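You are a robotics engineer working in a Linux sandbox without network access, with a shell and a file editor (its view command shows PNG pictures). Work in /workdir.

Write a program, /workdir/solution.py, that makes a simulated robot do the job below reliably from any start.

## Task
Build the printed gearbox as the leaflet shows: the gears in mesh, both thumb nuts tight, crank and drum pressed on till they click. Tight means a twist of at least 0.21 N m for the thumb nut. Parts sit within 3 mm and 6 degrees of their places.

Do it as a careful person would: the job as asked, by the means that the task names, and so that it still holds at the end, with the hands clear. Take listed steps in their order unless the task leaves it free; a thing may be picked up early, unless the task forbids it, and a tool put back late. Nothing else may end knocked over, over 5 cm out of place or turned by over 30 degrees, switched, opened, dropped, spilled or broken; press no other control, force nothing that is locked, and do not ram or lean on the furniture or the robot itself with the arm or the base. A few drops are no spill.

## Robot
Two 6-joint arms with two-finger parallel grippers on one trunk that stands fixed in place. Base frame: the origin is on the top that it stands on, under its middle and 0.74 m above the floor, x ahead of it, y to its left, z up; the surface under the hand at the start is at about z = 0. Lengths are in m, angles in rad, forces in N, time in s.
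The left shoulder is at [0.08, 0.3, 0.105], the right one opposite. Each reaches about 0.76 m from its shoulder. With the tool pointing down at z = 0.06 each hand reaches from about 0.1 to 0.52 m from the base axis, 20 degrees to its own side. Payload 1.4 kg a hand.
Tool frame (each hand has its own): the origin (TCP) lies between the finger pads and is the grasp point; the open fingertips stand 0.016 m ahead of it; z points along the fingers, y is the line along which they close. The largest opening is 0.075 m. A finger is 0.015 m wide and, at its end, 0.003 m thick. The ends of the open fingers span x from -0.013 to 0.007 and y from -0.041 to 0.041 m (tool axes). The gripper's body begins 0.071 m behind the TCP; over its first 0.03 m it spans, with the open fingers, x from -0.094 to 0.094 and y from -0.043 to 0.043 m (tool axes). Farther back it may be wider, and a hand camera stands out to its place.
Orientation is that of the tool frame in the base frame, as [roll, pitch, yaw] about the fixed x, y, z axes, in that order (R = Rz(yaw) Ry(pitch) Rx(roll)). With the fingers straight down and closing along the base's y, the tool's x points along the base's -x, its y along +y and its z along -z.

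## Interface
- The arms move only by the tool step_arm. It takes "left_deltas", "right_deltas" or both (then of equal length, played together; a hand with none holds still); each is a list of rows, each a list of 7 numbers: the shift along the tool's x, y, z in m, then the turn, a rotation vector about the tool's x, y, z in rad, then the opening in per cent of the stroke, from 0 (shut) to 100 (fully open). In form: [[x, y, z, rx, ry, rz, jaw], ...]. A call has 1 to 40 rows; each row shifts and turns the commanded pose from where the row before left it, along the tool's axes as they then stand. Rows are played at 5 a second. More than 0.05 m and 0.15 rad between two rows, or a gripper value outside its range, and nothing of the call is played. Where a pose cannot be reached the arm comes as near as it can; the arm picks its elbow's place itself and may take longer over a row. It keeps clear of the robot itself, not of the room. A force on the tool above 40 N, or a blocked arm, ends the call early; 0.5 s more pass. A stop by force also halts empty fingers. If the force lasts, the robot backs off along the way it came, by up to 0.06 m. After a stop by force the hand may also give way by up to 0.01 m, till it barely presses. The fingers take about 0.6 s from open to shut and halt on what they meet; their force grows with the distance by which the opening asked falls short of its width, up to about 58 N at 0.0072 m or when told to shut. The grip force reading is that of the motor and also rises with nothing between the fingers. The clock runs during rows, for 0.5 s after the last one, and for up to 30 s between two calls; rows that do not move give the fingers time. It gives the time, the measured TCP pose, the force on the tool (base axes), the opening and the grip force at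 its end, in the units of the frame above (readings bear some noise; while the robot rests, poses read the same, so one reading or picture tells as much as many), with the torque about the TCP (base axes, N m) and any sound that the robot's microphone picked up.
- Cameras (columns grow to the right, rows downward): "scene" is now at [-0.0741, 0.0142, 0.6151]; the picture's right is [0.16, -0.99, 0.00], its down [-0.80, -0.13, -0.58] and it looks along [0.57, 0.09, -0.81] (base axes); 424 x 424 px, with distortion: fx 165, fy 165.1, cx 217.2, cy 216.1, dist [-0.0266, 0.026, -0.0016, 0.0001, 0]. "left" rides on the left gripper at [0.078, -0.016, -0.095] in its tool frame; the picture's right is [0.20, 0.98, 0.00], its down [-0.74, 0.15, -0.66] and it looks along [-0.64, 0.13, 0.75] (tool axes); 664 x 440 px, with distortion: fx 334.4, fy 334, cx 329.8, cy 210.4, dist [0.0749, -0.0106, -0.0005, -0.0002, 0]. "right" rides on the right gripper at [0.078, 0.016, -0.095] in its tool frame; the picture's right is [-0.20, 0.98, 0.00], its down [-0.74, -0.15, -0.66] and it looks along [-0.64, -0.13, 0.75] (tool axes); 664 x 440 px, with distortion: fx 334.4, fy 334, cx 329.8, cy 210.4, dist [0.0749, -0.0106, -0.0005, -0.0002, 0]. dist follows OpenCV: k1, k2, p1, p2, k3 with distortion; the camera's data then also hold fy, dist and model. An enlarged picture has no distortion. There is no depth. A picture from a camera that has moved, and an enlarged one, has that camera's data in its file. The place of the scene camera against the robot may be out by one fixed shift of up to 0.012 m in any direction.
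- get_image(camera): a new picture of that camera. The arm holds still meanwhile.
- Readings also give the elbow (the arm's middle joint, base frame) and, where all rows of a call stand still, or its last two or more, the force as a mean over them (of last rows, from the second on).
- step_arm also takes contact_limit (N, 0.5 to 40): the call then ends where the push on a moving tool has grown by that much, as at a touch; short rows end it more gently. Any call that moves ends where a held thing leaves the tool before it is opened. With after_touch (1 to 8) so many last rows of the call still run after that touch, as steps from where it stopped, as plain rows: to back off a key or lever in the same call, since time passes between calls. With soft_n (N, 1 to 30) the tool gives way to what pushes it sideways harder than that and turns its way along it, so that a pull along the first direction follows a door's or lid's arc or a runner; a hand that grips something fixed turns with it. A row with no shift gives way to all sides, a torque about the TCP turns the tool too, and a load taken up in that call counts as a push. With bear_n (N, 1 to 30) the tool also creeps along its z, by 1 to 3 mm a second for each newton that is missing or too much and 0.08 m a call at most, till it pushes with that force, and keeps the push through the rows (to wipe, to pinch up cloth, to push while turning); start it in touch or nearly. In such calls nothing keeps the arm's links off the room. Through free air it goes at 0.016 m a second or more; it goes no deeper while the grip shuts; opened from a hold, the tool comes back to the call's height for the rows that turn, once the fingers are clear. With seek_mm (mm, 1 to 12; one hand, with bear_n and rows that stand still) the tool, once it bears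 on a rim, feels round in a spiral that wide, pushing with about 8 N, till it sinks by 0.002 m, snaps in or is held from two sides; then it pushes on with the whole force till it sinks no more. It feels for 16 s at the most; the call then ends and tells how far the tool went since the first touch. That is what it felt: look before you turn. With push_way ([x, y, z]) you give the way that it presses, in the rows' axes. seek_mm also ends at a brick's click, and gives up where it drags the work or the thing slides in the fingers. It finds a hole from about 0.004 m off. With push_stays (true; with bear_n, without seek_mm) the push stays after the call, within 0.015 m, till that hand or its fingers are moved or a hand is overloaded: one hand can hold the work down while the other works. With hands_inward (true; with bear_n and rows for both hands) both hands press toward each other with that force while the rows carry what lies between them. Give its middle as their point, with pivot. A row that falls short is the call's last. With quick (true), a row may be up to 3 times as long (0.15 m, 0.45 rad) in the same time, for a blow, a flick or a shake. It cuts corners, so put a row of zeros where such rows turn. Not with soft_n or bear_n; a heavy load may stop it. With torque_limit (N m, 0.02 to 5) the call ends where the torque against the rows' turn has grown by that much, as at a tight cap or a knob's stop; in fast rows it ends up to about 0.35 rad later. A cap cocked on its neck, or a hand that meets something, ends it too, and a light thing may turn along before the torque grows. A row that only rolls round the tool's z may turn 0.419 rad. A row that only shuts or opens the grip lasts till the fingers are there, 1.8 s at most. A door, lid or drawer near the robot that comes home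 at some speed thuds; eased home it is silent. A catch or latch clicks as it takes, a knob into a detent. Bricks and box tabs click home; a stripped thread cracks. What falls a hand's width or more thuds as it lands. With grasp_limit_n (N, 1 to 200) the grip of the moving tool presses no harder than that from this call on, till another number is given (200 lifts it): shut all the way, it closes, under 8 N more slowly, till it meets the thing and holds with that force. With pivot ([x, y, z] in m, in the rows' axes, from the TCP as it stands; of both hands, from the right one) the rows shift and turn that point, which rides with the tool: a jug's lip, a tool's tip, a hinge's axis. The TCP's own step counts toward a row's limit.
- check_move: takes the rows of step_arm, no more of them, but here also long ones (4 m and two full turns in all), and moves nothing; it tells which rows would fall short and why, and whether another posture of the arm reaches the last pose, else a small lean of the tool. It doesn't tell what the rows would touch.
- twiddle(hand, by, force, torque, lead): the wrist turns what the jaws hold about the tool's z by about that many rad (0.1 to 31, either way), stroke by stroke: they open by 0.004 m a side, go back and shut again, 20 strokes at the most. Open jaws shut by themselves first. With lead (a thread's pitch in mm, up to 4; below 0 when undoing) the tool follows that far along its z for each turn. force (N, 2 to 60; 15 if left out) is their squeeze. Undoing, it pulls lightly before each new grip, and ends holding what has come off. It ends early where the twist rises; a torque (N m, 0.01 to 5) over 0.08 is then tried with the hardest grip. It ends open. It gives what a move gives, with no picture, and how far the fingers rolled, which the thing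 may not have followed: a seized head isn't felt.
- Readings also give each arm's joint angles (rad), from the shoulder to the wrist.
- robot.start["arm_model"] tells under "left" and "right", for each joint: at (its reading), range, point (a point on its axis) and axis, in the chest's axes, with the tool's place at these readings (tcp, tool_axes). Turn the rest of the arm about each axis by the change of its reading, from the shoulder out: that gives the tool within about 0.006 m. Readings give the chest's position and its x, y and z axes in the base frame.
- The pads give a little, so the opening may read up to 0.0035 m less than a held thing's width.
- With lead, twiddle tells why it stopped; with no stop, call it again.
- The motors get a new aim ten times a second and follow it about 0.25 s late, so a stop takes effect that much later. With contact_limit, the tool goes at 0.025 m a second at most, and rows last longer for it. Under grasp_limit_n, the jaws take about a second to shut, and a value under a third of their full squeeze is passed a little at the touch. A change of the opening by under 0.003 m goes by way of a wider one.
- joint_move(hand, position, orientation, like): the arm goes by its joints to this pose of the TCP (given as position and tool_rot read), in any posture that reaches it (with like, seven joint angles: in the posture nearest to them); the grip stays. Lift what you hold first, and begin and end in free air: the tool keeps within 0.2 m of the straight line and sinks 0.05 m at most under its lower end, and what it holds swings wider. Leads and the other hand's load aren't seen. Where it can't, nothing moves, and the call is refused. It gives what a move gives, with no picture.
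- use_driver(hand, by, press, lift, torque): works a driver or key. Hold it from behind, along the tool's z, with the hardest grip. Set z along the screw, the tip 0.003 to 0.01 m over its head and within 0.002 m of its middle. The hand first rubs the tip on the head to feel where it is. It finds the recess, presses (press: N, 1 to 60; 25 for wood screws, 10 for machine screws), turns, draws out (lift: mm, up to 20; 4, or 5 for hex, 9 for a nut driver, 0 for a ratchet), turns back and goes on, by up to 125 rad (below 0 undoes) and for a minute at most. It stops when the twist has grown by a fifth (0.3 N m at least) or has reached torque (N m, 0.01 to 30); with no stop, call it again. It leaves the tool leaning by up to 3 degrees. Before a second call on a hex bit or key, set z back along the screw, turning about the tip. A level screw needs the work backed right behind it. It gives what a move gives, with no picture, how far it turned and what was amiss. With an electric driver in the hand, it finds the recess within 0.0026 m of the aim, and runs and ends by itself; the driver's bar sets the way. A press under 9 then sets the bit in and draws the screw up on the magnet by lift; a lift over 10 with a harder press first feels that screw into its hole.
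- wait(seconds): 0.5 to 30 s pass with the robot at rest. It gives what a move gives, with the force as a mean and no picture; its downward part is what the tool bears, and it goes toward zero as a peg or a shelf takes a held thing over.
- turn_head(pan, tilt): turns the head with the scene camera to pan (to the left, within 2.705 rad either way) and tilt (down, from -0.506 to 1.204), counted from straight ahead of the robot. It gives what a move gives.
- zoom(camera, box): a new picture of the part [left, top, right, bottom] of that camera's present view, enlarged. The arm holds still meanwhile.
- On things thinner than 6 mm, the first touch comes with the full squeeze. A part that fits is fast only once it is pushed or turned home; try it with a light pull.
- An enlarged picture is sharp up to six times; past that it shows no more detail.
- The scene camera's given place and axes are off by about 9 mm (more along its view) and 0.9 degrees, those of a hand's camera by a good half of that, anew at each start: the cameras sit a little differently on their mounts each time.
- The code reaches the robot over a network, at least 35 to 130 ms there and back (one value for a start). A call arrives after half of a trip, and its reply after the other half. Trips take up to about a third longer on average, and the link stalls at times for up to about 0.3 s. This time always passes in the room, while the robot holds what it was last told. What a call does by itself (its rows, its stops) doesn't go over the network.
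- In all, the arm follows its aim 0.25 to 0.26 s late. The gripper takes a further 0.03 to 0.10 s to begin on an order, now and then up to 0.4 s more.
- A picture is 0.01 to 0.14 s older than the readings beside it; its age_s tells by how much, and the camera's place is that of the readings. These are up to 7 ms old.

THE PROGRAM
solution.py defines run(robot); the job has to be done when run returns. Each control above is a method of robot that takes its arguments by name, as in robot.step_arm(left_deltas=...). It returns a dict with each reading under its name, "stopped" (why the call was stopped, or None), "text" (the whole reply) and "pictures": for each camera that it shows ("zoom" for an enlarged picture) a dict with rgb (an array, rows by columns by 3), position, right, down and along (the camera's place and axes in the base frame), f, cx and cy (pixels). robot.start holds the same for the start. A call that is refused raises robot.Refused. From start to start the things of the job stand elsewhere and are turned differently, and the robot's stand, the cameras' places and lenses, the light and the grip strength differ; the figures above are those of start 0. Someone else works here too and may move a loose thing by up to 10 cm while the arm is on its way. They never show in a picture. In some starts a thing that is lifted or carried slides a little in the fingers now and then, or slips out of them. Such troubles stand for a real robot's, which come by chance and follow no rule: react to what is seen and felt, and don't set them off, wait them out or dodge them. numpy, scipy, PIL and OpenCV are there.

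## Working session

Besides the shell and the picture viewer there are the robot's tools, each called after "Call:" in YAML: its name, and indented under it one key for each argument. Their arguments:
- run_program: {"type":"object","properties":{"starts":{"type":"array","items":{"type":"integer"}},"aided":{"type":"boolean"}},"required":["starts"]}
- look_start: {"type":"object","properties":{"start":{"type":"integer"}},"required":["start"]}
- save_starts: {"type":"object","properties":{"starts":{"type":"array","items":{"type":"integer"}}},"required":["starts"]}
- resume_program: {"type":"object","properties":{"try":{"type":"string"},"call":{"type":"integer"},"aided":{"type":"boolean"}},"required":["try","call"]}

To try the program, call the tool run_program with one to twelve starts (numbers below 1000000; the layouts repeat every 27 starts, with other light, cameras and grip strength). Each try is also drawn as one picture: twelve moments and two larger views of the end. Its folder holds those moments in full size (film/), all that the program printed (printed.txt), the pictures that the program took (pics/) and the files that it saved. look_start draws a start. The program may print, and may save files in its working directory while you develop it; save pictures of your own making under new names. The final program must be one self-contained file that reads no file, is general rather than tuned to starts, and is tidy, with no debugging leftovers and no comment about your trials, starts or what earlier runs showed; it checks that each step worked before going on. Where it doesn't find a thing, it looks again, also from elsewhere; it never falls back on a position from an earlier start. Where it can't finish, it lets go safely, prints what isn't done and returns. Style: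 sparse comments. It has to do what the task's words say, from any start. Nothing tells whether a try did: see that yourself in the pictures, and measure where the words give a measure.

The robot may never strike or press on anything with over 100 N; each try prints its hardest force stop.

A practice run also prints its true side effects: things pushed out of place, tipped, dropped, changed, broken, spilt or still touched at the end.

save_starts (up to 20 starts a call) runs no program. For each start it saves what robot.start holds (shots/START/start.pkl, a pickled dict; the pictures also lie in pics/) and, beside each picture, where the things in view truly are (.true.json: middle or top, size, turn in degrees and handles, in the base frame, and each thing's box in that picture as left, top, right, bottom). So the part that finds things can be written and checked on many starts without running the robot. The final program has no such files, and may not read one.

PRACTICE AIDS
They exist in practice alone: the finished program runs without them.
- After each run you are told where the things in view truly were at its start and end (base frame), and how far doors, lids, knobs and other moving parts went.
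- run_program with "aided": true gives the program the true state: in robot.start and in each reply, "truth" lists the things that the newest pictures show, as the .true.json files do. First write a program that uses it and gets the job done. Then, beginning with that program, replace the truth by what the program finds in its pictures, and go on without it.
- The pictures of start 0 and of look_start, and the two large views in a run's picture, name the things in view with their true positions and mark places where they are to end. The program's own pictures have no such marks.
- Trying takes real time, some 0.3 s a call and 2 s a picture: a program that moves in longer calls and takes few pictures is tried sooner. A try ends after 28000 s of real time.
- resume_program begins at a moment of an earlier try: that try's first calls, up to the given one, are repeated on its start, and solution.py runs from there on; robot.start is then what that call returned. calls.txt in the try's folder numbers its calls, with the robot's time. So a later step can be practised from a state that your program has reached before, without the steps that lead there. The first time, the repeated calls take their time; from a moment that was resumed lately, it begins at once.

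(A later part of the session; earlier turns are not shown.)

```bash
cd /workdir; cat dev/t56.py; cat dev/ed.py; cat build.py
```

```text
from t55 import *
import multiprocessing as mp
def new(v):
    sigma=(.5,.5,.5,6,6,8); I=np.eye(4)
    fit=max((Fit(v,SH,I,sigma,24,pose(d)) for d in box((-7,0,7),(-4,4),(-6,4,14))),key=lambda f:f.count)
    for _ in range(2):
        fit=max([fit,*(Fit(v,SH,I,sigma,8,fit.T@pose(d)) for d in np.vstack([np.eye(3),-np.eye(3),[[0,0,0]]])*2)],key=lambda f:f.count)
    return fit
def one(run):
    job=load_job(run,0); out=[]
    for name in ('left','right'):
        row=[]
        for k,n in enumerate(views(run)[name][:3]):
            v=prep(job,run,n,name); t=time.time()
            old=max((Fit(v,SH,np.eye(4),(.5,.5,.5,4,4,4),r) for r in (24,12)),key=lambda f:f.count); f=new(v)
            row.append([(g.share,apply(g.T,PAD)-PAD,twist(g.T)[:3]/DEG) for g in (old,f)])
        out.append((run,name,row,time.time()-t))
    return out
if __name__=='__main__':
    R=sum(mp.Pool(2).map(one,[os.path.basename(d) for d in sorted(glob.glob('/workdir/runs/04[1458]*'))]),[])
    pickle.dump(R,open('/tmp/t56.pkl','wb'))
    np.set_printoptions(precision=1)
    for run,name,row,t in R:
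        P=np.array([r[1][1] for r in row])
        print(run[4:],name[0],'old %.2f'%row[0][0][0],'new',' '.join('%.2f'%r[1][0] for r in row),P[0],row[0][1][2],'spread',np.ptp(P,axis=0),'old-new',row[0][0][1]-np.median(P,0),'%.1fs'%t)
def sub(p, *pairs):
    p='/workdir/'+p; s=open(p).read()
    for a,b in pairs:
        assert s.count(a)==1,(p,a,s.count(a))
        s=s.replace(a,b)
    open(p,'w').write(s)
def between(p, start, end, new):
    """replaces from start up to (not including) end; end None = to the end of the file"""
    p='/workdir/'+p; s=open(p).read(); assert s.count(start)==1,(p,start,s.count(start))
    i=s.index(start); j=len(s) if end is None else s.index(end,i+1)
    open(p,'w').write(s[:i]+new+s[j:])
"""build.py [final | dev/file.py ...] -> solution.py"""
import sys, glob, re
src = ''.join(open(f).read() for f in sorted(glob.glob('/workdir/src/[a-y]_*.py')))
if sys.argv[1:] == ['final']:
    src = ''.join(l for l in src.splitlines(True) if not l.rstrip().endswith('#DEV'))
    sys.path.insert(0, '/workdir/dev'); from fold import fold; src = fold(src)
else:
    src += '\n\n' + open('/workdir/dev/z_dev.py').read() + ''.join('\n\n' + open(f).read() for f in sys.argv[1:])
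open('/workdir/solution.py', 'w').write(src)
compile(src, 'solution.py', 'exec')
print(src.count('\n'), 'lines')
```

```bash
cd /workdir; cat src/h_stock.py
```

```text
# The leaflet's order: the part, its pin or post, and the height of its seat (for a nut, where its thread takes).
Step = namedtuple('Step', 'kind spot height')
STEPS = [Step(*step) for step in (
    ('long spacer', 'D', 12), ('short spacer', 'C', 12), ('input pinion', 'A', 12), ('double gear', 'B', 12),
    ('double gear', 'C', 23), ('short spacer', 'B', 34), ('output gear', 'D', 34), *[('pillar', post, 12) for post in POSTS],
    ('cover', 'posts', 46), ('thumb nut', 'threaded 1', 61), ('thumb nut', 'threaded 2', 61), ('crank', 'A', 58), ('winding drum', 'D', 58))]
TILES = [(300, 130), (60, 130), (540, 130), (300, -190), (300, 450), (60, -190), (60, 450), (540, -190), (540, 450)]


def shade(kind):
    """A rough solid of a part that only hides what lies behind it."""
    if kind == 'cover':
        return SHAPES[kind].solids
    return [(rod(r + .7, 0, top + .5, x=x, n=14), COLOUR[kind], None) for x, r, top in COLUMNS[kind]]


class Surveyor(Mover):
    """Finds the base and the loose parts."""

    def __init__(self, robot):
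        super().__init__(robot)
        self.stale, self.accident, self.barren, self.facing = False, None, [], {}

    def scan(self):
        views = [self.head.look()] + [self.head.look((*tile, 0), 215) for tile in TILES]
        for arm in self.arms:
            centres, radii = arm.balls(arm.q, 75)
            for view in views:
                view.hide_balls(centres, radii * .9 + 3)
        return views

    def spot_base(self, views):
        for view in views[1:]:
            fit = find_base(view, self.room.allowed)
            if fit:
                self.calibration.set_base(fit.T)
                self.head.learn(view, fit)
                log('base from afar', pz(self.base), truth('base'))  #DEV
                return
        raise Trouble('the base is not to be seen')

    def begin(self):
        for arm in self.arms:
            if self.room:
                self.travel(arm, SALUTE)
            else:
                arm.follow([TUCK, SALUTE])
        views = self.scan()
        self.room = Room(views)
        self.spot_base(views)
        sights = 0
        for arm, outlook in product(self.arms[::-1], ((175, 0, 0), (125, -50, .9), (115, 50, -.9))):
            with suppress(Trouble):
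                self.persist(self.overlook, arm, *outlook, patience=18)
                sights += 1
        if sights < 2:
            raise Trouble('the base is not to be seen from near by')
        for view in views:
            view.camera = self.head.camera
        self.room = Room(views)
        self.take_stock(views[1:])
        self.search()
        self.room.discount(np.array([part.middle for part in self.loose]).reshape(-1, 3))
        self.stale = False

    def survey(self):
        """Looks the whole table over afresh."""
        for arm in self.arms:
            self.travel(arm, SALUTE)
        views = self.scan()
        if self.calibration.cover[-1, -1] > 25:
            self.spot_base(views)
        before = self.loose
        self.loose = [part for part in before if not any(view.usable(view.pixel(part.middle)) for view in views)]
        self.accident = self.base[:3, 3] if self.accident is None else self.accident
        self.take_stock(views[1:], before)
        self.stale = False
        self.search()

    def missing(self):
        kinds = [step.kind for step in STEPS]
        for part in self.built + self.loose + [arm.held for arm in self.arms if arm.held]:
            kinds.remove(part.kind)
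        return kinds

    def beside_base(self, points):
        on_base = (np.abs(apply(inv(self.base), points)[:, :2]) < (125, 45)).all(1)
        on_feet = (np.abs(np.abs(points[:, :2]) - (60, 300)) < (30, 90)).all(1)
        return self.room.allowed(points) & ~on_base & ~on_feet

    def take_stock(self, views, before=()):
        """Notes the upright parts in the views. After an accident, whatever is new is inspected from near by."""
        known, leads = [(2, part.kind, part.T) for part in self.loose], []
        sights = [sight for view in views for sight in find_parts(view, sorted(set(self.missing())), self.beside_base)]
        for quality, kind, T in distinct(known + sights)[len(known):]:
            part = Part(kind, T)
            same = [old for old in before if old.kind == kind and np.hypot(*(old.middle - part.middle)[:2]) < 12]
            if kind in self.missing() and (same or self.accident is None):
                self.loose.append(same[0] if same else part)
                log('  stock', kind, quality, pz(T), truth(kind, middle_of(kind, T))) if not same else 0  #DEV
            else:
                leads.append((-quality, kind, part.middle))
        if self.accident is not None:
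            plate = apply(self.base, box(np.arange(-112, 113, 28), (-28, 0, 28), [12]))
            for kind, view in product(sorted(set(self.missing()) - {'cover'}), views):
                leads += [(unlike, kind, point) for unlike, point in self.strays(view, kind, view.ground(view.size / 2, 15), plate)]
            leads.append((0, 'cover', self.accident))
            odds = lambda lead: lead[0] + np.linalg.norm(lead[2] - self.accident) / 200 + self.fruitless(*lead[1:])
            tried = []
            for _, kind, point in sorted(leads, key=odds):
                fresh = all(np.linalg.norm(point - other) > 22 for other in tried + [part.middle for part in self.loose if part.kind == kind])
                if kind in self.missing() and fresh and len(tried) < 4 and self.fruitless(kind, point) < 3:
                    tried.append(point)
                    with suppress(Trouble):
                        self.barren.append((kind, point))
                        self.inspect_cover(point) if kind == 'cover' else self.inspect(kind, point)

    def fruitless(self, kind, point):
        return sum(other == kind and np.linalg.norm(point - place) < 22 for other, place in self.barren)

    def sifted(self, view, kind, without=None):
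        """The view without the robot and the known things that have this part's colour."""
        view, colour, scale = view.fork(), COLOUR[kind], view.scale(view.ground(view.size / 2))
        for other, T in self.things(without):
            if COLOUR[other] == colour:
                view.hide(SHAPES[other].hulls, T, (2.5 if T[2, 3] > 6 else 6) * view.scale(T[:3, 3]))
        view.hide([corners for corners, hue in LABELS if hue == colour], self.base, 1.5 * scale)
        if colour in ('white', 'black'):
            view.hide(SHAPES['base'].hulls[1:], self.base, 1.5 * scale)
            view.hide(BODY_HULLS, np.eye(4), 14 * scale)
            for arm in self.arms:
                view.hide_balls(*arm.links())
        return view

    def strays(self, view, kind, point, likely):
        """Spots that nothing known accounts for, as far away as point: how unlike this part each is, and its place."""
        view, found = self.sifted(view, kind), []
        if COLOUR[kind] == 'white':
            # Before anything pale only its edges tell; they are looked for at the likely points.
            found = outlines(view, kind, likely)
            plates = np.zeros_like(view.blind)
            for other, T in [('base', self.base)] + self.things():
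                view.paint(plates, SHAPES[other].hulls, T, int(COLOUR[other] == 'grey'))
            view.blind |= cv2.dilate(plates, np.ones((int(4 * view.scale(point)) | 1,) * 2))
        found += patches(view, kind, point)
        return [(unlike, X) for unlike, X in found if unlike < 1.7 and self.room.allowed(X[None])[0] and clearance(BODY, X[None], 0) > -10]

    def vantage(self, arm, point, distances, rays):
        """The cost and the pose of a steep, clear view of a point, from another side than along rays."""
        R = np.concatenate([tool_down(YAWS[:, None], tilt) for tilt in (-.5, -.25, 0, .25, .5)] * len(distances))
        distance, ray = np.repeat(distances, len(R) // len(distances)), R @ arm.eye[:3, :3] @ unit(np.array([0, -.25, 1]))
        poses, blocks = pose(point - ray * distance[:, None] - R @ arm.eye[:3, 3], R), self.obstacles(arm)
        cost = self.costs(arm, shifted(poses, UP * np.array([0, -18])[:, None, None]).swapaxes(0, 1), blocks, 75)
        cost += distance / 150 + 3 * (1 + ray[:, 2]) + 5 * (np.abs(arm.chain.solve(poses)[:, 0] - arm.q[0]) > np.pi)
        cost += 2. * (clearance(blocks, point - ray[:, None] * np.arange(25, 80, 10)[:, None], 6) < 0)
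        cost += sum(5 * np.exp(-(np.linalg.norm(ray - other, axis=1) / .45) ** 2) for other in rays)
        return cost.min(), arm, poses[cost.argmin()]

    def go_and_see(self, arms, *sight):
        """Takes one of the arms to a vantage where it has not been yet; gives that arm."""
        for _ in range(4):
            cost, arm, T = min((self.vantage(arm, *sight) for arm in arms), key=lambda choice: choice[0])
            if cost < np.inf:
                self.shunned.append((arm, T))
                arm.opening = 75
                with suppress(NoWay):
                    self.travel(arm, T)
                    return arm
        raise NoWay('the place is out of sight')

    def inspect(self, kind, point):
        """Looks from two sides at what lies near a point, and takes it into stock if it is such a part."""
        log('INSPECT', kind, point, truth(kind, point))  #DEV
        views, rays, arms = [], [], self.arms
        weight, pull = .02 * np.eye(3), .02 * point
        for _ in range(2):
            arms = [arm := self.go_and_see(arms, point, (165, 210, 270), rays)]
            view = arm.look(point, SHAPES[kind].radius + 45)
            found = self.strays(view, kind, point, point + box((-26, 0, 26), (-26, 0, 26), [-min(point[2], 14)]))
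            snap('wide_' + kind, self.sifted(view, kind))  #DEV
            log('  patches', [(round(float(u), 1), X - point) for u, X in found])  #DEV
            if not found:
                raise Trouble(f'there is no {kind}')
            rays.append(unit(min(found, key=lambda patch: patch[0] + np.linalg.norm(patch[1] - point) / 20)[1] - view.camera[:3, 3]))
            across = np.eye(3) - np.outer(rays[-1], rays[-1])
            weight, pull = weight + across, pull + across @ view.camera[:3, 3]
            point = np.linalg.solve(weight, pull)
            views.append(self.sifted(arm.look(point, SHAPES[kind].radius + 20), kind))
        if DEV.get('collect'): keep('inspect', (kind, point, [(v.rgb, v.f, v.centre, v.camera, v.blind, arm.table, v.maps.get('white')) for v in views], [t for t in DEV['truth'] if t['name'] == kind]))  #DEV
        quality, T = any_pose(views, kind, point)
        middle, things = middle_of(kind, T), [b for thing in [('base', self.base)] + self.things() for b in blocks_of(*thing)]
        rests = -10 < underside(kind, T) < 10 or -5 < clearance(things, middle[None], 0) < SHAPES[kind].radius + 5
        new = all(np.linalg.norm(middle - part.middle) > 15 for part in self.loose)
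        if rests and new and quality > (.5 if COLOUR[kind] == 'white' else .35):
            self.recover(kind, right_way_up(kind, T, self.facing.get(kind, UP) + UP / 3))

    def inspect_cover(self, point):
        view = self.go_and_see(self.arms, point, (290, 330), []).look()
        beside = view.fork()
        beside.hide(SHAPES['base'].hulls, self.base, 6)
        if DEV.get('collect'): keep('cover', ('cover', point, [(v.rgb, v.f, v.centre, v.camera, v.blind, self.arms[0].table * 0 + v.table, None) for v in (view, beside)], self.base))  #DEV
        fit = find_cover(view, beside, point, self.base)
        snap('cover', view, fit); log('  COVER', fit.share, fit.support, fit.merit, pz(fit.T), truth('cover', middle_of('cover', fit.T)))  #DEV
        if fit.share > .5 and fit.support > .2:
            self.recover('cover', fit.T)

    def recover(self, kind, T):
        astray = lean_of(T) > (2 if kind == 'cover' else 7) * DEG or T[2, 3] > 6
        self.loose.append(Part(kind, T if astray else upright(T), astray=astray))
        self.barren.pop()

    def search(self):
        """Looks with the hands' cameras for what is missing, first where the scene camera does not see."""
        cells = self.room.cells(20)
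        need = np.where(self.room.seen[self.room.cell(cells)], 1., 8.)
        if self.accident is not None:
            need *= 1 + 20 * np.exp(-np.linalg.norm(cells - self.accident, axis=1) / 80)
        for _ in range(10 if self.accident is None else 6):
            if not self.missing():
                return
            log('search for', self.missing())  #DEV
            choices = []
            for arm in self.arms:
                poses = np.array([pose((*arm.chain.foot, 115) + rot(UP * bearing) @ (radius, 0, 0), tool_down(bearing + yaw, tilt))
                                  for bearing in np.arange(-135, 181, 22.5) * DEG for radius in (130, 200, 280, 350) for yaw in (-1.5, 0, 1.5) for tilt in (0, .3)])
                poses = poses[self.costs(arm, poses[:, None], self.obstacles(arm), None) < 1.5]
                choices += [(covered @ need, arm, T, covered) for T, covered in zip(poses, self.in_view(arm, poses, cells))]
            _, arm, T, covered = max(choices, key=lambda choice: choice[0])
            need[covered] *= .1
            with suppress(Trouble):
                self.travel(arm, T)
                view = arm.look()
                view.hide_balls(*arm.links())
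                snap('search', view)  #DEV
                self.take_stock([view])

    def overlook(self, arm, height, along, roll):
        """Takes the hand to where its camera has the base before it; gives the base's pose as seen from there."""
        offsets = box(np.arange(-240, 241, 40), np.arange(-275, 276, 55), [0])
        places = apply(self.base, offsets[np.argsort(np.linalg.norm(offsets, axis=1))] + (along, 0, height))
        poses = pose(places[:, None], np.concatenate([tool_down(YAWS[:, None], tilt) for tilt in (0, .25, .5)])).reshape(-1, 4, 4)
        poses = poses[arm.margin(arm.chain.solve(poses)) > .12][:1200]
        if not len(poses):
            raise NoWay('the base is out of reach')
        q = arm.chain.solve(poses)
        cost = np.exp((min(height - 100, 50) - self.leeway(arm, q, self.obstacles(arm))) / 10) * .3 - 2 * self.view_of_base(arm, poses)
        cost += (q[:, 5] - roll) ** 2 + 1.5 * (1 + poses[:, 2, 2]) + np.linalg.norm(poses[:, :3, 3] - apply(self.base, (along, 0, height)), axis=1) / 150
        cost += 4. * ~self.in_view(arm, poses, apply(self.base, [(along, 0, 40)]))[:, 0]
        T = poses[(cost + self.aversion(arm, poses)).argmin()]
        with self.trying(arm, T):
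            self.travel(arm, T)
            view = arm.look()
            if height > 150:
                arm.find_fingers(view)
            return self.sight_base(arm, view)

    def sight_base(self, arm, view):
        """The base's pose as this view shows it."""
        on_top = [(apply(part.T, v), *rest) for part in self.built for v, *rest in shade(part.kind)]
        shape = Shape(SHAPES['base'].solids + on_top, BASE_LINES)
        for part in self.loose:
            view.hide([v for v, *_ in shade(part.kind)], part.T, 4)
        if arm.held:
            view.hide(SHAPES[arm.held.kind].hulls, arm.T @ arm.held.T, 4)
        self.calibration.loosen_base(.05, .15)
        for _ in range(2):
            sigma = 1.5 * arm.doubt(self.base, True) + (.3, .3, .3, 1, 1, 1)
            fit = fit_plate(view, shape, self.base, sigma)
            log('  base', arm.name, 'sigma', sigma, 'share', fit.share, 'support', fit.support, 'n', int(fit.count), 'miss', twist(inv(self.base) @ fit.T) / np.repeat([DEG, 1], 3))  #DEV
            snap('base', view, fit)  #DEV
            if fit.share > .45 and fit.support > .25 and fit.count > 50:
                return arm.learn(view, fit)
            self.calibration.loosen_base(3, 10)
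        self.stale = True
        raise Trouble('the base is not where it was')

    def sight_part(self, arm, part):
        """Finds a loose part from close by; tells how far from its known place it was."""
        kind, before = part.kind, part.T
        for guess in [before] + [None] * (not part.astray):
            if guess is None:
                others = [(2, other.kind, other.T) for other in self.loose if other is not part]
                sights = distinct(others + find_parts(arm.look(), [kind], self.beside_base))[len(others):]
                if not sights:
                    break
                guess = sights[0][2]
            view = arm.look(middle_of(kind, guess), SHAPES[kind].radius + 28)
            view = self.sifted(view, kind, part) if part.astray and kind != 'cover' else view
            score, fit = find_again(view, kind, guess, *((3.5, 5) if part.astray else (1.2, 2.5)))
            if fit.share < .6:
                # An arm that is stretched out may be far from the height that it reads.
                rival = find_again(view, kind, guess, 3.5, 11)
                log('  rival', fit.share, rival[1].share, pz(fit.T), pz(rival[1].T))  #DEV
                score, fit = rival if rival[1].share > fit.share + .12 else (score, fit)
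            snap(kind, view, fit)  #DEV
            log('  sight', kind, 'score', float(score), 'share', fit.share, 'moved', fit.T[:3, 3] - part.T[:3, 3], pz(fit.T), truth(kind, middle_of(kind, fit.T)))  #DEV
            if score > .35 and fit.share > (.4 if score > .7 or part.astray else .55) and (part.astray or lean_of(fit.T) < 10 * DEG):
                place = (before if np.linalg.norm((fit.T - before)[:3, 3]) < 25 else fit.T)[:3, 3]
                part.T = fit.T if part.astray else upright(arm.learn(view, fit, place))
                return np.linalg.norm(part.middle - middle_of(kind, before))
        self.mislay(part, self.loose)
        raise Trouble(f'the {kind} is not where it was')

    def mislay(self, part, parts):
        parts.remove(part)
        self.stale, self.accident = True, part.middle if parts is self.loose else apply(self.base, part.middle)
```

```bash
cd /workdir; cat src/e_find.py; cat src/f_room.py
```

```text
COLOUR = {kind: COLOURS[shape.colours[0]] for kind, shape in SHAPES.items()}
SILHOUETTES = {**SHAPES, 'base': solid('grey', [slab(125, 45, 12)])}
# The turns (degrees) at which a part is sought from afar, and those from which its fit is begun again.
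TURNS = {'base': np.arange(0, 180, 6), 'cover': np.arange(0, 180, 5), 'crank': np.arange(0, 360, 20)}
SPINS = {'double gear': (6, 12, -18, -12, -6), 'input pinion': (12, -12), 'output gear': (6, -6), 'thumb nut': (-10,), 'crank': (8, -8)}
# These look the same from either end, but the drum clicks only one way up.
REVERSIBLE = ('pillar', 'long spacer', 'short spacer')
TUBES = (*REVERSIBLE, 'winding drum')
FALLEN_MATCH = {colour: match_edges if colour == 'white' else match for colour in COLOURS}
# These have much the same silhouette when turned over about this height.
DISCS = {'double gear': 5, 'output gear': 5, 'thumb nut': 9.35}


def resting(kind, R):
    """The part turned by R with its lowest point on the table and its middle over the origin."""
    shape = SHAPES[kind]
    return pose(-(R @ shape.middle) * (1, 1, 0) - UP * (shape.vertices @ R[2]).min(), R)


def turned_over(kind, T):
    return T @ pose(2 * SHAPES[kind].middle, rot((0, np.pi, 0)))


def right_way_up(kind, T, up):
    """The pose, with a tube's top taken to be the end that points along up."""
    return turned_over(kind, T) if kind in TUBES and T[:3, 2] @ up < 0 else T


def glimpse(view, kind, guesses, radius, matcher=match):
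    """The best silhouette within radius mm of any of the guessed poses: its score and its pose."""
    shape, best = SILHOUETTES[kind], (0., guesses[0])
    for T in guesses:
        middle = apply(T, shape.middle)
        depth = apply(inv(view.camera), middle)[2]
        if depth < shape.radius * .5 + 50:
            continue
        scores, pixels = matcher(view, shape, T, COLOUR[kind], radius * view.f / depth)
        at = np.unravel_index(scores.argmax(), scores.shape)
        if scores[at] > best[0]:
            best = scores[at], shifted(T, view.ground(pixels[at], middle[2]) - middle)
    return best


def glimpses(view, kind, allowed):
    """Scores and poses of all that looks like an upright part of this kind, wherever allowed(points) holds."""
    shape, yaws = SILHOUETTES[kind], np.array(TURNS.get(kind, [0])) * DEG
    rows, columns = np.nonzero(((view.colour(COLOUR[kind]) > .6) & (view.blind == 0))[::2, ::2])
    points = view.ground(2. * np.c_[columns, rows], shape.middle[2])
    points = points[allowed(points)]
    step = max(26, shape.radius * (1.2 if shape.radius < 60 else .7))
    cells, counts = np.unique(np.round(points[:, :2] / step), axis=0, return_counts=True)
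    found = []
    for (x, y), count in zip(cells * step, counts):
        if count * 4 < .18 * (min(shape.radius, 70) * view.scale((x, y, 0))) ** 2:
            continue
        score, T = glimpse(view, kind, flat(x, y, 0, yaws) @ resting(kind, np.eye(3)), step * .7)
        if score > .2:
            score, T = glimpse(view, kind, [T], 6)
        if score > .3 and allowed(apply(T, shape.middle)[None])[0]:
            found.append((score, T))
    return found


def middle_of(kind, T):
    return apply(T, SHAPES[kind].middle)


def underside(kind, T):
    return apply(T, SHAPES[kind].vertices)[:, 2].min()


def distinct(sights):
    """Of sights (score, kind, pose, ...) at one place, the best."""
    kept = []
    for sight in sorted(sights, key=lambda s: -s[0]):
        room = lambda s: min(np.ptp(SHAPES[s[1]].vertices[:, 1]) / 2, 28)
        if all(np.hypot(*(middle_of(*sight[1:3]) - middle_of(*s[1:3]))[:2]) > room(sight) + room(s) for s in kept):
            kept.append(sight)
    return kept


def locate(view, kind, T, sigma, reach, shifts=()):
    """The best fit within reach (mm) of T, tried at several turns of the part. If it is poor, it is begun
    again with each of the shifts, also without regard to colour."""
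    reach = max(6., reach * view.scale(middle_of(kind, T)))
    guesses = [T] + [T @ flat(0, 0, 0, spin * DEG) for spin in SPINS.get(kind, ()) if sigma[2] > 5]
    fit, T = max(((Fit(view, SHAPES[kind], guess, sigma, reach), guess) for guess in guesses),
                 key=lambda pair: pair[0].count * (1.05 if pair[1] is T else 1))
    rivals = [Fit(view, shapes[kind], shifted(T, d), sigma, reach) for shapes in (SHAPES, PLAIN) * int(fit.share < .7) for d in shifts]
    return max([fit, *rivals], key=lambda fit: fit.count)


def fit_plate(view, shape, guess, sigma):
    """The fit of a long flat thing, which easily takes one of its edges for another: it is begun from many places."""
    scale = min(view.scale(guess[:3, 3]), view.f / 170)
    reach = float(np.clip(2 * max(sigma[3:]) * scale, 7, 70))
    starts = [guess @ flat(u, 0) for u in ((0, 14, -14, 28, -28) if reach > 20 else (0,))]
    fit = max((Fit(view, shape, guess, sigma, reach, start) for start in starts), key=lambda fit: fit.count)
    for step in (3.5, 7, 3.5)[:3 if reach > 20 else 1]:
        rivals = [Fit(view, shape, guess, sigma, 1.4 * step, fit.T @ pose(shift)) for shift in np.vstack([np.eye(3), -np.eye(3)]) * step]
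        fit = max([fit, *rivals], key=lambda fit: fit.count)
    return fit


def upright(T, z=None):
    return flat(*T[:2, 3], T[2, 3] if z is None else z, yaw_of(T))


def label_score(view, T):
    """How well the base's two labels show their colours where T puts them."""
    seen = []
    for corners, colour in LABELS:
        P = view.pixel(apply(T, np.linspace(corners[[0, 3]].mean(0), corners[1:3].mean(0), 12)[1:-1]))
        seen += list(sample(view.colour(colour), P[None])[0][view.usable(P)])
    return np.mean(seen) if len(seen) > 4 else np.nan


def find_base(view, allowed):
    """The fit of the base in a view from afar, or None."""
    for _, _, T in distinct([(score, 'base', T) for score, T in glimpses(view, 'base', allowed) if score > .35]):
        for guess in (T, T @ flat(0, 0, 0, np.pi)):
            fit = locate(view, 'base', guess, (1.2, 1.2, 4, 10, 10, 10), 12)
            if fit.share > .45 and label_score(view, fit.T) > .5:
                return max(fit, fit_plate(view, SHAPES['base'], guess, (1.2, 1.2, 4, 12, 12, 12)), key=lambda fit: fit.share * fit.support)


def find_parts(view, kinds, allowed):
    """Sights (quality, kind, pose) of upright parts."""
    sights = []
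    for kind in kinds:
        for score, _, T in distinct([(score, kind, T) for score, T in glimpses(view, kind, allowed) if score > .45]):
            fit = locate(view, kind, T, (1, 1, 10, 5, 5, 2), 8 if kind == 'cover' else 5)
            sights.append((score * fit.share * min(fit.support / .3, 1), kind, upright(fit.T, 0)))
    return [sight for sight in sights if sight[0] > .4]


def find_again(view, kind, guess, lean, height):
    """The score and the fit of a part near a guessed pose, whose lean and height may be off by so much."""
    if kind == 'cover':
        fit = fit_plate(view, SHAPES[kind], guess, (lean, lean, 5, 15, 15, height + .5))
        return 1.4 * fit.support, fit
    guesses = spun(guess, middle_of(kind, guess), np.array([-12, 0, 12] if kind in TURNS else [0]) * DEG)
    sights = [glimpse(view, kind, guesses, 22, matcher) for matcher in {match, FALLEN_MATCH[COLOUR[kind]]}]
    sigma = (lean, lean, 10, *[max(5, 1.4 * height)] * 2, height)
    return max(((score, locate(view, kind, T, sigma, 4, [0])) for score, T in sights), key=lambda sight: sight[0] * sight[1].share)


def patches(view, kind, point):
    """Patches of a part's colour, as far away as point: how unlike the part each is in size, and the point under it."""
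    mask = ((view.colour(COLOUR[kind]) > .5) & (view.blind == 0)).astype(np.uint8)
    for operation, mm in ((cv2.MORPH_OPEN, 2), (cv2.MORPH_CLOSE, 5)):
        mask = cv2.morphologyEx(mask, operation, cv2.getStructuringElement(cv2.MORPH_ELLIPSE, (int(mm * view.scale(point)) | 1,) * 2))
    _, _, stats, centres = cv2.connectedComponentsWithStats(mask)
    points = view.ground(centres[1:], point[2])
    unlike = [abs(np.log(area / (1.2 * SHAPES[kind].radius * view.scale(X)) ** 2)) for area, X in zip(stats[1:, 4], points)]
    return list(zip(unlike, points))


def outlines(view, kind, points):
    """As patches, by the outline of a tube that stands or lies near one of the points."""
    rests = [resting(kind, R) for R in (np.eye(3), *rot(np.outer(np.arange(0, 180, 15) * DEG, UP)) @ rot((np.pi / 2, 0, 0)))]
    sights = [glimpse(view, kind, pose(X) @ rests, 15, match_edges) for X in points if view.usable(view.pixel(X), -20)]
    return [(4 * (.95 - score), middle_of(kind, T)) for score, _, T in distinct([(score, kind, T) for score, T in sights])]


def orientations(kind):
    """Rotations that sample all the ways in which a part may lie."""
    step, spins = (30, np.arange(0, 360, 30)) if kind == 'crank' else (15, [0])
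    return Rotation.from_euler('ZYZ', [(yaw, lean, spin) for lean in range(0, 91 if kind in TUBES else 181, step) for spin in spins
                                       for yaw in np.linspace(0, 360, int(360 * np.sin(lean * DEG) / step) + 1, endpoint=False)], degrees=True).as_matrix()


def any_pose(views, kind, point):
    """How surely, and in which pose, two views show a part that lies anyhow near a point."""
    middle, R, found, plain = SHAPES[kind].middle, orientations(kind), [], [0] * (COLOUR[kind] == 'white')
    seen = [[glimpse(view, kind, [T], 12, FALLEN_MATCH[COLOUR[kind]]) for view in views] for T in pose(point - R @ middle, R)]
    for k, ((_, A), (_, B)) in enumerate(sorted(seen, key=lambda pair: -pair[0][0] - pair[1][0])[:12]):
        order = -1 if k % 2 else 1
        (one, other), (A, B) = views[::order], (A, B)[::order]
        first = locate(one, kind, A, (10, 10, 15, 6, 6, 6), 4, plain)
        second = locate(other, kind, shifted(first.T, apply(B, middle) - apply(first.T, middle)), (2, 2, 10, 6, 6, 6), 4, plain)
        apart = np.linalg.norm((first.T - second.T)[:3, 2]) + np.linalg.norm(apply(first.T, middle) - apply(second.T, middle)) / 150
        found.append(((first.share + second.share) / 2 - apart, (first, second)[::order]))
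    quality, fits = max(found, key=lambda f: f[0])
    if kind in DISCS:
        twins = [locate(view, kind, fit.T @ pose(UP * 2 * DISCS[kind], rot((np.pi, 0, 0))), (2, 2, 3, 2, 2, 2), 2) for view, fit in zip(views, fits)]
        log('  twins', [(int(lean_of(f.T) / DEG), int(f.merit), round(float(underside(kind, f.T)), 1)) for f in (*fits, *twins)])  #DEV
        fits = max(fits, twins, key=lambda pair: sum(fit.merit + 8 * min(underside(kind, fit.T) + 3, 0) for fit in pair))
    for k in (0, 1): snap(f'any{k}_{kind}', views[k], fits[k])  #DEV
    log('  any', kind, quality, [round(float(f.share), 2) for f in fits], pz(fits[1].T), 'rivals', [(round(float(q), 2), int(lean_of(f[1].T) / DEG)) for q, f in found], truth(kind, middle_of(kind, fits[1].T)))  #DEV
    return quality, fits[1].T


def find_cover(view, beside, point, base):
    """The fit of the cover, however it has fallen near a point; beside is the view without the base."""
    guesses = [flat(*point[:2], z, yaw) @ pose(R=rot((0, pitch * DEG, 0)))
               for yaw in TURNS['cover'] * DEG for z, pitch in ((3, 0), (32, 15), (32, -15), (62, 0))]
    starts = [T for _, T in sorted((glimpse(beside, 'cover', [T], 110) for T in guesses), key=lambda sight: -sight[0])[:14]]
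    starts += [base @ flat(0, v, 60, yaw * DEG) for v in (-16, 0, 16) for yaw in (-10, 0, 10)]
    rough = sorted((Fit(view, SHAPES['cover'], T, (15, 8, 6, 15, 10, 15), 26) for T in starts), key=lambda fit: -fit.merit)
    return max((fit_plate(view, SHAPES['cover'], fit.T, (8, 5, 4, 12, 8, 10)) for fit in rough[:4]), key=lambda fit: fit.merit)


# Upright cylinders around each part: offset along its x, radius, height.
COLUMNS = {'pillar': [(0, 8, 34)], 'long spacer': [(0, 8, 22)], 'short spacer': [(0, 8, 11)], 'thumb nut': [(0, 14, 14)],
           'winding drum': [(0, 20, 18)], 'crank': [(0, 11, 12), (16, 7, 8), (28, 7, 30)],
           'input pinion': [(0, 15, 10), (0, 8, 44.5), (0, 4.8, 56)], 'double gear': [(0, 27.4, 10), (0, 15, 22)],
           'output gear': [(0, 27.4, 10), (0, 8, 22.2), (0, 4.8, 34)]}


def block(T, half_x, half_y, radius, top, bottom=-1e3, slope=0.):
    """An obstacle: a rounded box that may lean toward its x."""
    return (*T[:2, 3], yaw_of(T), half_x, half_y, radius, top, bottom, slope)


# The camera mast and the arms' feet, with the room that the robot keeps from them.
BODY = [block(flat(28, 0), 0, 0, 27, 700, slope=-.425), block(flat(15, 0), 0, 0, 44, 19),
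        *[block(flat(60, y), 34, 97, 0, 57) for y in (-300, 300)]]
BODY_HULLS = [np.vstack([circle(22, 0, 28), circle(22, 350, -120)]), rod(42, 0, 15, x=15),
              *[hull for y in (-300, 300) for hull in (rod(50, 0, 140, x=60, y=y), box((26, 94), (y - 97, y + 97), (0, 15)))]]


def blocks_of(kind, T, margin=0.):
    highest = apply(T, SHAPES[kind].vertices)[:, 2].max()
    if kind == 'base':
        return [block(T, 125, 45, margin, 12)] + [block(T @ flat(*SPOTS[k]), 0, 0, 4 + margin, TOPS[k]) for k in SPOTS]
    if kind == 'cover':
        return [block(T, 118, 28, margin, highest)]
    if lean_of(T) > 7 * DEG:
        return [block(pose(middle_of(kind, T)), 0, 0, SHAPES[kind].radius + margin, highest)]
    return [block(T @ flat(x, 0), 0, 0, r + margin, T[2, 3] + top) for x, r, top in COLUMNS[kind]]


def clearance(blocks, centres, radii):
    """The least distance from the blocks of each set of balls."""
    blocks, flock = np.array(blocks, np.float32), centres.reshape(-1, 3)
    low, high = flock.min(0), flock.max(0)
    apart = np.linalg.norm(blocks[:, :2] - np.clip(blocks[:, :2], low[:2], high[:2]), axis=1) - blocks[:, 3:6].sum(1)
    x, y, yaw, half_x, half_y, radius, top, bottom, slope = blocks[(apart < 90) & (blocks[:, 6] > low[2] - 90)].T
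    X, Y, Z = np.moveaxis(centres.astype(np.float32), -1, 0)[..., None]
    u, v = (X - x) * np.cos(yaw) + (Y - y) * np.sin(yaw) - slope * Z, (Y - y) * np.cos(yaw) - (X - x) * np.sin(yaw)
    side = np.hypot(np.maximum(np.abs(u) - half_x, 0), np.maximum(np.abs(v) - half_y, 0)) - radius
    above = np.maximum(Z - top, bottom - Z)
    distance = np.where((side > 0) & (above > 0), np.hypot(side, above), np.maximum(side, above))
    return (distance.min(-1, initial=90) - radii).min(-1)


def edge_line(along, out):
    """The line out = a + b * along that most of the points lie on, and which of them do."""
    slopes = np.linspace(-.2, .2, 81)
    offsets = out - slopes[:, None] * along
    votes = (np.abs(offsets[:, :, None] - offsets[:, None]) < 4).sum(2) - 20 * np.abs(slopes)[:, None]
    k, i = np.unravel_index(votes.argmax(), votes.shape)
    on = np.abs(offsets[k] - offsets[k, i]) < 7
    return np.median(offsets[k, on]), slopes[k], on


class Room:
    """The table as the scene camera shows it, the walls, and the leaflet that leans at the back."""
    CELL, CORNER = 4., np.array([-160., -520.])

    def __init__(self, views):
        xs, ys = (self.CORNER[k] + self.CELL * np.arange(n) for k, n in enumerate((280, 340)))
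        grid = np.stack([*np.meshgrid(xs, ys, indexing='ij'), np.zeros((len(xs), len(ys)))], -1)
        bare, self.seen = np.zeros((2, *grid.shape[:2]), bool)
        for view in sorted(views, key=lambda v: v.f):
            P = view.pixel(grid)
            bare = np.where(view.usable(P), sample(view.colour('table'), P) > .5, bare)
            self.seen |= view.usable(P)
        bare = cv2.morphologyEx(bare.astype(np.uint8), cv2.MORPH_OPEN, np.ones((3, 3)))
        labels = cv2.connectedComponents(bare, connectivity=4)[1]
        sizes = np.bincount(labels.ravel(), bare.ravel())
        self.bare = (sizes > .15 * sizes.max())[labels]

        rows = (xs > 100) & self.bare.any(1)
        a, b, _ = edge_line(xs[rows], np.where(self.bare, ys, -1e3).max(1)[rows] + self.CELL / 2)
        self.walls = [block(flat(0, a, 0, np.arctan(b)) @ flat(0, 500), 2e3, 500, 5, 2e3)]
        columns = (ys > -330) & (ys < a + b * 500 - 15) & self.bare.any(0)
        ys, depth = ys[columns], np.where(self.bare.T, xs, -1e3).max(1)[columns] + self.CELL / 2
        far = depth > np.percentile(depth, 92) - 40
        a, b, _ = edge_line(ys[far], depth[far])
        self.walls.append(block(flat(a, 0, 0, -np.arctan(b)) @ flat(500, 0), 500, 2e3, 5, 2e3))
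        near = depth < a + b * ys - 40
        if near.sum() > 25:
            a, b, on = edge_line(ys[near], depth[near])
            foot = max(np.split(ys[near][on], np.nonzero(np.diff(ys[near][on]) > 80)[0] + 1), key=len)
            self.walls.append(block(flat(a, 0, 0, -np.arctan(b)) @ flat(100, foot[0] + 215), 100, 225, 5, 280, slope=.42))

    def allowed(self, points):
        """Which of the points lie where a part could."""
        inside = clearance(self.walls, points[:, None] * (1, 1, 0), 0) > 0 if len(points) else True
        return inside & (points[:, 0] > -110) & (points[:, 1] > -380) & (np.abs(np.hypot(points[:, 0] - 20, points[:, 1]) - 500) < 455)

    def cell(self, points):
        return tuple(np.moveaxis(np.clip(np.round((points[..., :2] - self.CORNER) / self.CELL), 0, np.array(self.bare.shape) - 1).astype(int), -1, 0))

    def cells(self, step):
        """Points all over the table."""
        points = box(*[self.CORNER[k] + np.arange(0, self.bare.shape[k] * self.CELL, step) for k in (0, 1)], [0])
        return points[self.allowed(points)]

    def discount(self, points):
        """Counts the small spots at these points as bare table."""
        _, labels, stats, _ = cv2.connectedComponentsWithStats(1 - self.bare.astype(np.uint8))
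        spots = labels[self.cell(points)]
        self.bare |= np.isin(labels, spots[stats[spots, 4] * self.CELL ** 2 < 3e4])

    def space(self, points):
        """How much bare table there is around each point."""
        return cv2.distanceTransform(self.bare.astype(np.uint8), cv2.DIST_L2, 3)[self.cell(points)] * self.CELL
```

```bash
cd /workdir; cat src/g_motion.py
```

```text
# How a part is gripped: its width there, the height of the fingertips above its bottom, the offset along its x, and the yaws.
Hold = namedtuple('Hold', 'width height x yaws', defaults=(0., np.arange(0, 360, 12)))
HOLDS = {'long spacer': Hold(16, 8), 'short spacer': Hold(16, 2), 'pillar': Hold(16, 17), 'input pinion': Hold(16, 26),
         'output gear': Hold(16, 12.5), 'double gear': Hold(28.3, 12.5, 0, np.arange(9, 360, 36)), 'thumb nut': Hold(28, 4.5),
         'winding drum': Hold(40, 1.5), 'crank': Hold(22, 2, 0, [0, 150, 165, 180, 195, 210]), 'cover': Hold(56, 1.5, 0, [0, 180])}
# Holds of a steeply tilted hand, which serve only to bring a part out of a tight place.
STEEP_HOLDS = {'crank': Hold(14, 19, 27.7), 'winding drum': Hold(40, 10), 'double gear': Hold(28.3, 12.5, 0, np.arange(9, 360, 12))}
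STEEP = 28 * DEG
# Holds on a part that has fallen; their height is that of the middle of the pads.
RESCUE_HOLDS = {'pillar': [Hold(16, 25), Hold(16, 17)], 'long spacer': [Hold(16, 14)], 'short spacer': [Hold(16, 9.5)],
                'winding drum': [Hold(40, 11)], 'thumb nut': [Hold(28, 11)], 'input pinion': [Hold(16, 37), Hold(16, 22)],
                'output gear': [Hold(54, 9), Hold(16, 21)], 'double gear': [Hold(54, 9), Hold(54, 2), Hold(28.3, 21)],
                'crank': [Hold(14, 24, 27.7), Hold(22, 10)]}
# For a part that is let go: up to which lean it falls upright, up to which on its side, and the leans of its other rests.
FALLS = {'pillar': (13, 180, 90), 'long spacer': (20, 180, 90), 'short spacer': (40, 180, 90), 'winding drum': (50, 103, 90, 180),
         'input pinion': (22, 180, 101), 'crank': (28, 180, 90), 'thumb nut': (58, 103, 90, 180),
         'output gear': (72, 92, 90, 135), 'double gear': (72, 92, 90, 180), 'cover': (10, 10, 0, 0)}
YAWS = np.arange(0, 360, 12) * DEG
TILTS = np.array([0, 8, -10, 16, -20, 24, -32, 32, 37, -38, 42, -44, 48, 55]) * DEG
PAD = np.array([1., 0., 9.])
SALUTE, TUCK, FOLD = np.array([[0, -35, 85, 62, 90, 0], [0, -15, 100, 80, 90, 0], [0, -25, 120, 80, 90, 0]]) * DEG
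HIGH = 74.


class Part:
    """astray: it does not stand upright on the table."""

    def __init__(self, kind, T, spot=None, astray=False):
        self.kind, self.T, self.spot, self.astray = kind, T, spot, astray

    @property
    def middle(self):
        return middle_of(self.kind, self.T)

    @property
    def needs_rescue(self):
        return self.astray and self.kind in RESCUE_HOLDS

    def holds(self, tilt):
        return RESCUE_HOLDS[self.kind] if self.needs_rescue else [hold_of(self.kind, tilt)]

    def opening(self, hold):
        return hold.width + (10 if self.astray else 18)


def hold_of(kind, tilt):
    return (STEEP_HOLDS if abs(tilt) > STEEP else HOLDS).get(kind, HOLDS[kind])


def grasps(kind, tilt):
    """Poses of the tool in the part's frame."""
    hold = hold_of(kind, tilt)
    R = tool_down(np.array(hold.yaws)[:, None] * DEG, tilt)
    return pose((hold.x, 0, hold.height + overhang(tilt)) - R @ PAD, R)


def overhang(tilt):
    """How far the fingertips reach below the middle of the pads."""
    return 7 * np.cos(tilt) + 6 * abs(np.sin(tilt))


def rescue_grasps(part, hold, tilt):
    """Poses of the tool that close square to the axis of a fallen part, and the tool's tilt that would stand it upright in each."""
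    shape, axis, R = SHAPES[part.kind], part.T[:3, 2], tool_down(YAWS[:, None], tilt)
    R = R[np.abs(R[:, :, 1] @ axis) < .3]
    R = rot(unit(np.cross(axis, R[:, :, 1])) * np.arcsin(R[:, :, 1] @ axis)[:, None]) @ R
    side = np.where((R[:, :, 2] @ axis > 0) & (part.kind in REVERSIBLE), -1, 1)
    points = apply(part.T, (hold.x, 0, shape.middle[2])) + np.outer(side * (hold.height - shape.middle[2]), axis)
    floor = underside(part.kind, part.T) + 1.5 + overhang(tilt) + np.abs(R[:, 2, 1]) * (hold.width / 2 + 9)
    points[:, 2] = np.maximum(points[:, 2], floor)
    return pose(points - R @ PAD, R), np.arctan2(-side * (R[:, :, 0] @ axis), -side * (R[:, :, 2] @ axis))


class Mover:
    """Knows where things are, and moves one arm at a time among them."""

    def __init__(self, robot):
        self.robot, self.calibration = robot, Calibration()
        self.head = Head(robot, self.calibration)
        self.arms = [Arm(robot, hand, self.calibration) for hand in ('left', 'right')]
        self.room, self.loose, self.built, self.shunned = None, [], [], []

    @property
    def base(self):
        return self.calibration.base

    def things(self, without=None):
        return [(part.kind, T @ part.T) for parts, T in ((self.loose, np.eye(4)), (self.built, self.base)) for part in parts if part is not without]

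    def obstacles(self, arm, without=None):
        other = self.arms[arm is self.arms[0]]
        centres, radii = other.balls(SALUTE * (0, 1, 1, 1, 1, 1), 75)
        blocks = [block(pose(c), 0, 0, r + 5, c[2] + r, c[2] - r) for c, r in zip(centres, radii - 8) if r > 12]
        blocks += [block(flat(*other.chain.foot), 0, 0, 57, 125), *BODY, *self.room.walls, *blocks_of('base', self.base)]
        for part in self.built:
            blocks += blocks_of(part.kind, self.base @ part.T) * (part is not without)
        for part in self.loose:
            blocks += blocks_of(part.kind, part.T, 2) * (part is not without)
        return blocks

    @staticmethod
    def leeway(arm, q, blocks, gap=None):
        centres, radii = arm.balls(q, gap)
        hand = len(radii) - sum(map(len, arm.limbs))
        turret = clearance([block(flat(*arm.chain.foot), 0, 0, 58, 125)], centres[..., :hand, :], radii[:hand])
        M = arm.chain.links(q)[1]
        X = (centres[..., :hand, :] - M[..., None, :3, 3]) @ M[..., :3, :3] - arm.chain.points[1]
        upper_arm = np.linalg.norm(np.maximum(np.abs(X - (0, 0, 140)) - (20, 20, 120), 0), axis=-1) - 10 - radii[:hand]
        return np.min([clearance(blocks, centres, radii), turret, upper_arm.min(-1), (centres[..., 2] - radii)[..., radii > 1.5].min(-1) - 7], 0)

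    def costs(self, arm, ways, blocks, gap):
        """How awkward each way (a few poses of the tool) is; infinite where it cannot be gone."""
        q = arm.chain.solve(ways)
        margin, cost = arm.margin(q).min(1), np.full(len(q), np.inf)
        ok = margin > .025
        if ok.any():
            leeway = np.maximum(self.leeway(arm, q[ok], blocks, gap).min(1), -5)
            cost[ok] = np.where(leeway > -4.5, 8 * np.exp(-leeway / 3) + np.exp(-leeway / 15), np.inf)
            cost[ok] += 3 * np.exp(-margin[ok] / .06) + .08 * q[ok, 0, 5] ** 2 + 2 * (q[ok, 0, 4] - np.pi / 2) ** 2
        return cost + self.aversion(arm, ways[:, 0])

    def aversion(self, arm, poses):
        """A cost for being near a pose from which something has failed."""
        apart = [np.linalg.norm((poses - T)[:, :3] * (1, 1, 1, 1 / 80), axis=(1, 2)) for culprit, T in self.shunned if culprit is arm]
        return sum(4 * np.exp(-(a / .35) ** 2) for a in apart)

    def persist(self, attempt, *arguments, patience=80):
        """Repeats an attempt till it gives something other than False."""
        reason = 'it cannot be brought there'
        while patience > 0:
            try:
                if attempt(*arguments) is not False:
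                    return
                patience -= 8
            except (Trouble, self.robot.Refused, ValueError, cv2.error) as trouble:
                reason, patience = trouble, patience - (1 if isinstance(trouble, NoWay) else 6)
                if not isinstance(trouble, NoWay):
                    print(f'Setback: {trouble}.')
                log('TROUBLE', repr(trouble), '' if isinstance(trouble, Trouble) else traceback.format_exc())  #DEV
        raise Trouble(reason)

    @contextmanager
    def trying(self, arm, T):
        try:
            yield
        except Trouble:
            self.shunned.append((arm, T))
            raise

    @staticmethod
    def in_view(arm, poses, points):
        """Which points the hand's camera has before it, clear of the fingers, from each pose."""
        cameras = poses @ arm.eye
        X = (points - cameras[..., None, :3, 3]) @ cameras[..., :3, :3]
        return (np.abs(X[..., 0]) < .9 * X[..., 2]) & (X[..., 1] > -.58 * X[..., 2]) & (X[..., 1] < .25 * X[..., 2]) & (X[..., 2] < 420)

    def view_of_base(self, arm, poses):
        return self.in_view(arm, poses, apply(self.base, box(np.linspace(-125, 125, 7), (-45, 0, 45), [12]))).mean(-1)

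    @staticmethod
    def lowest(arm, q):
        centres, radii = arm.balls(q)
        return (centres[..., 2] - radii).min(-1)

    def rise(self, arm, q, blocks):
        """Joint angles from q up to where the hand passes over everything on the table."""
        T, lack = arm.chain.forward(q), HIGH - self.lowest(arm, q)
        if lack < 1:
            return q[None]
        out, best = np.r_[unit(T[:2, 3] - arm.chain.foot), 0], (-np.inf, q[None])
        for tilt, back in ((0, 0), (8, 0), (16, 0), (0, 30), (8, 30), (25, 10), (16, 50), (-10, 0), (0, -30), (-15, -30)):
            top = pose(T[:3, 3] + lack * UP - back * out, rot(np.cross(out, UP) * tilt * DEG) @ T[:3, :3])
            if arm.margin(arm.chain.solve(top)) > 0:
                path = arm.chain.solve(between(T, shifted(top, UP * (HIGH - self.lowest(arm, arm.chain.solve(top)))), 6))
                if arm.margin(path[1:]).min() > .02:
                    leeway = self.leeway(arm, path, blocks)
                    if leeway.min() > min(leeway[0] - .5, 12):
                        return path
                    best = max(best, (leeway[1:].min(), path), key=lambda b: b[0])
        return best[1]

    def travel(self, arm, goal, then=()):
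        """Takes the hand over everything to a pose or to joint angles, if it can go on from there to the
        poses in then. The other arm makes way first."""
        other = self.arms[arm is self.arms[0]]
        if goal is not SALUTE and np.abs(other.q - SALUTE).max() > .25:
            self.travel(other, SALUTE)
        arm.regain()
        blocks = self.obstacles(arm)
        up, down = (self.rise(arm, q, blocks) for q in (arm.q, arm.chain.solve(goal) if goal.ndim == 2 else goal))
        a, b = up[-1], down[-1]
        tucked, folded = ([np.r_[q[0], posture[1:5], q[5]] for q in (a, b)] for posture in (TUCK, FOLD))
        routes, arrival = [], [*down[::-1][1:], *map(arm.chain.solve, then)]
        for stops in ([], self.rise(arm, (a + b) / 2, blocks)[-1:], tucked[:1], tucked[1:], tucked, [TUCK], [tucked[0], TUCK, tucked[1]], folded):
            stops = [a, *stops, b]
            path = np.vstack([np.linspace(p, q, 14) for p, q in zip(stops, stops[1:])])
            leeway = np.minimum(self.leeway(arm, path, blocks), 2 * (self.lowest(arm, path) - min(HIGH, *self.lowest(arm, path[[0, -1]])) + 15))
            if leeway.min() > min(leeway[0] - 2, -3):
                routes.append((max(min(leeway[0] - 2, leeway[-1] - 2, 15) - leeway.min(), 0), stops, path[::len(path) // 20 + 1]))
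        for _, stops, samples in sorted(routes, key=lambda route: route[0]):
            barred = self.barred(arm, [*up[1:], *samples, b, *arrival])
            if not barred:
                log('  travel', arm.name, 'stops', len(stops), 'lack', float(_))  #DEV
                tight = self.leeway(arm, np.vstack([samples, down]), BODY + self.room.walls).min() < 15
                return arm.follow(np.vstack([up[1:-1], stops, down[::-1][1:]]), *(13, .05) * int(tight))
            if barred <= len(arrival) + 1:
                break
        else:
            self.back_out(arm, blocks)
        raise NoWay('there is no free way')

    def back_out(self, arm, blocks):
        """Takes a hand that is hemmed in a short way to where it has more room."""
        ways = shifted(arm.T, box((-35, 0, 35), (-35, 0, 35), (0, 20))[:, None] * [[.5], [1]])
        costs = self.costs(arm, ways, blocks, None)
        for way in ways[costs.argsort()[:np.sum(costs < 15)]]:
            if not self.barred(arm, arm.chain.solve(way)):
                log('  back out', way[1, :3, 3] - arm.T[:3, 3])  #DEV
                return arm.line(*way, speed=13)

    def barred(self, arm, path):
        """How many of the last joint angles of a path the robot's own body keeps the arm from."""
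        rows = arm.rows(arm.chain.forward(np.array([q - arm.error(q) for q in path[-40:]])))[0]
        try:
            text = self.robot.check_move(**{arm.name + '_deltas': rows})['text']
        except self.robot.Refused as refusal:
            log('  check refused', refusal)  #DEV
            return 0
        if 'every row' not in text: log('  check', len(rows), text[:200])  #DEV
        first = re.search(r'row (\d+): the arm would meet', text)
        return len(rows) + 1 - int(first[1]) if first else 0
```

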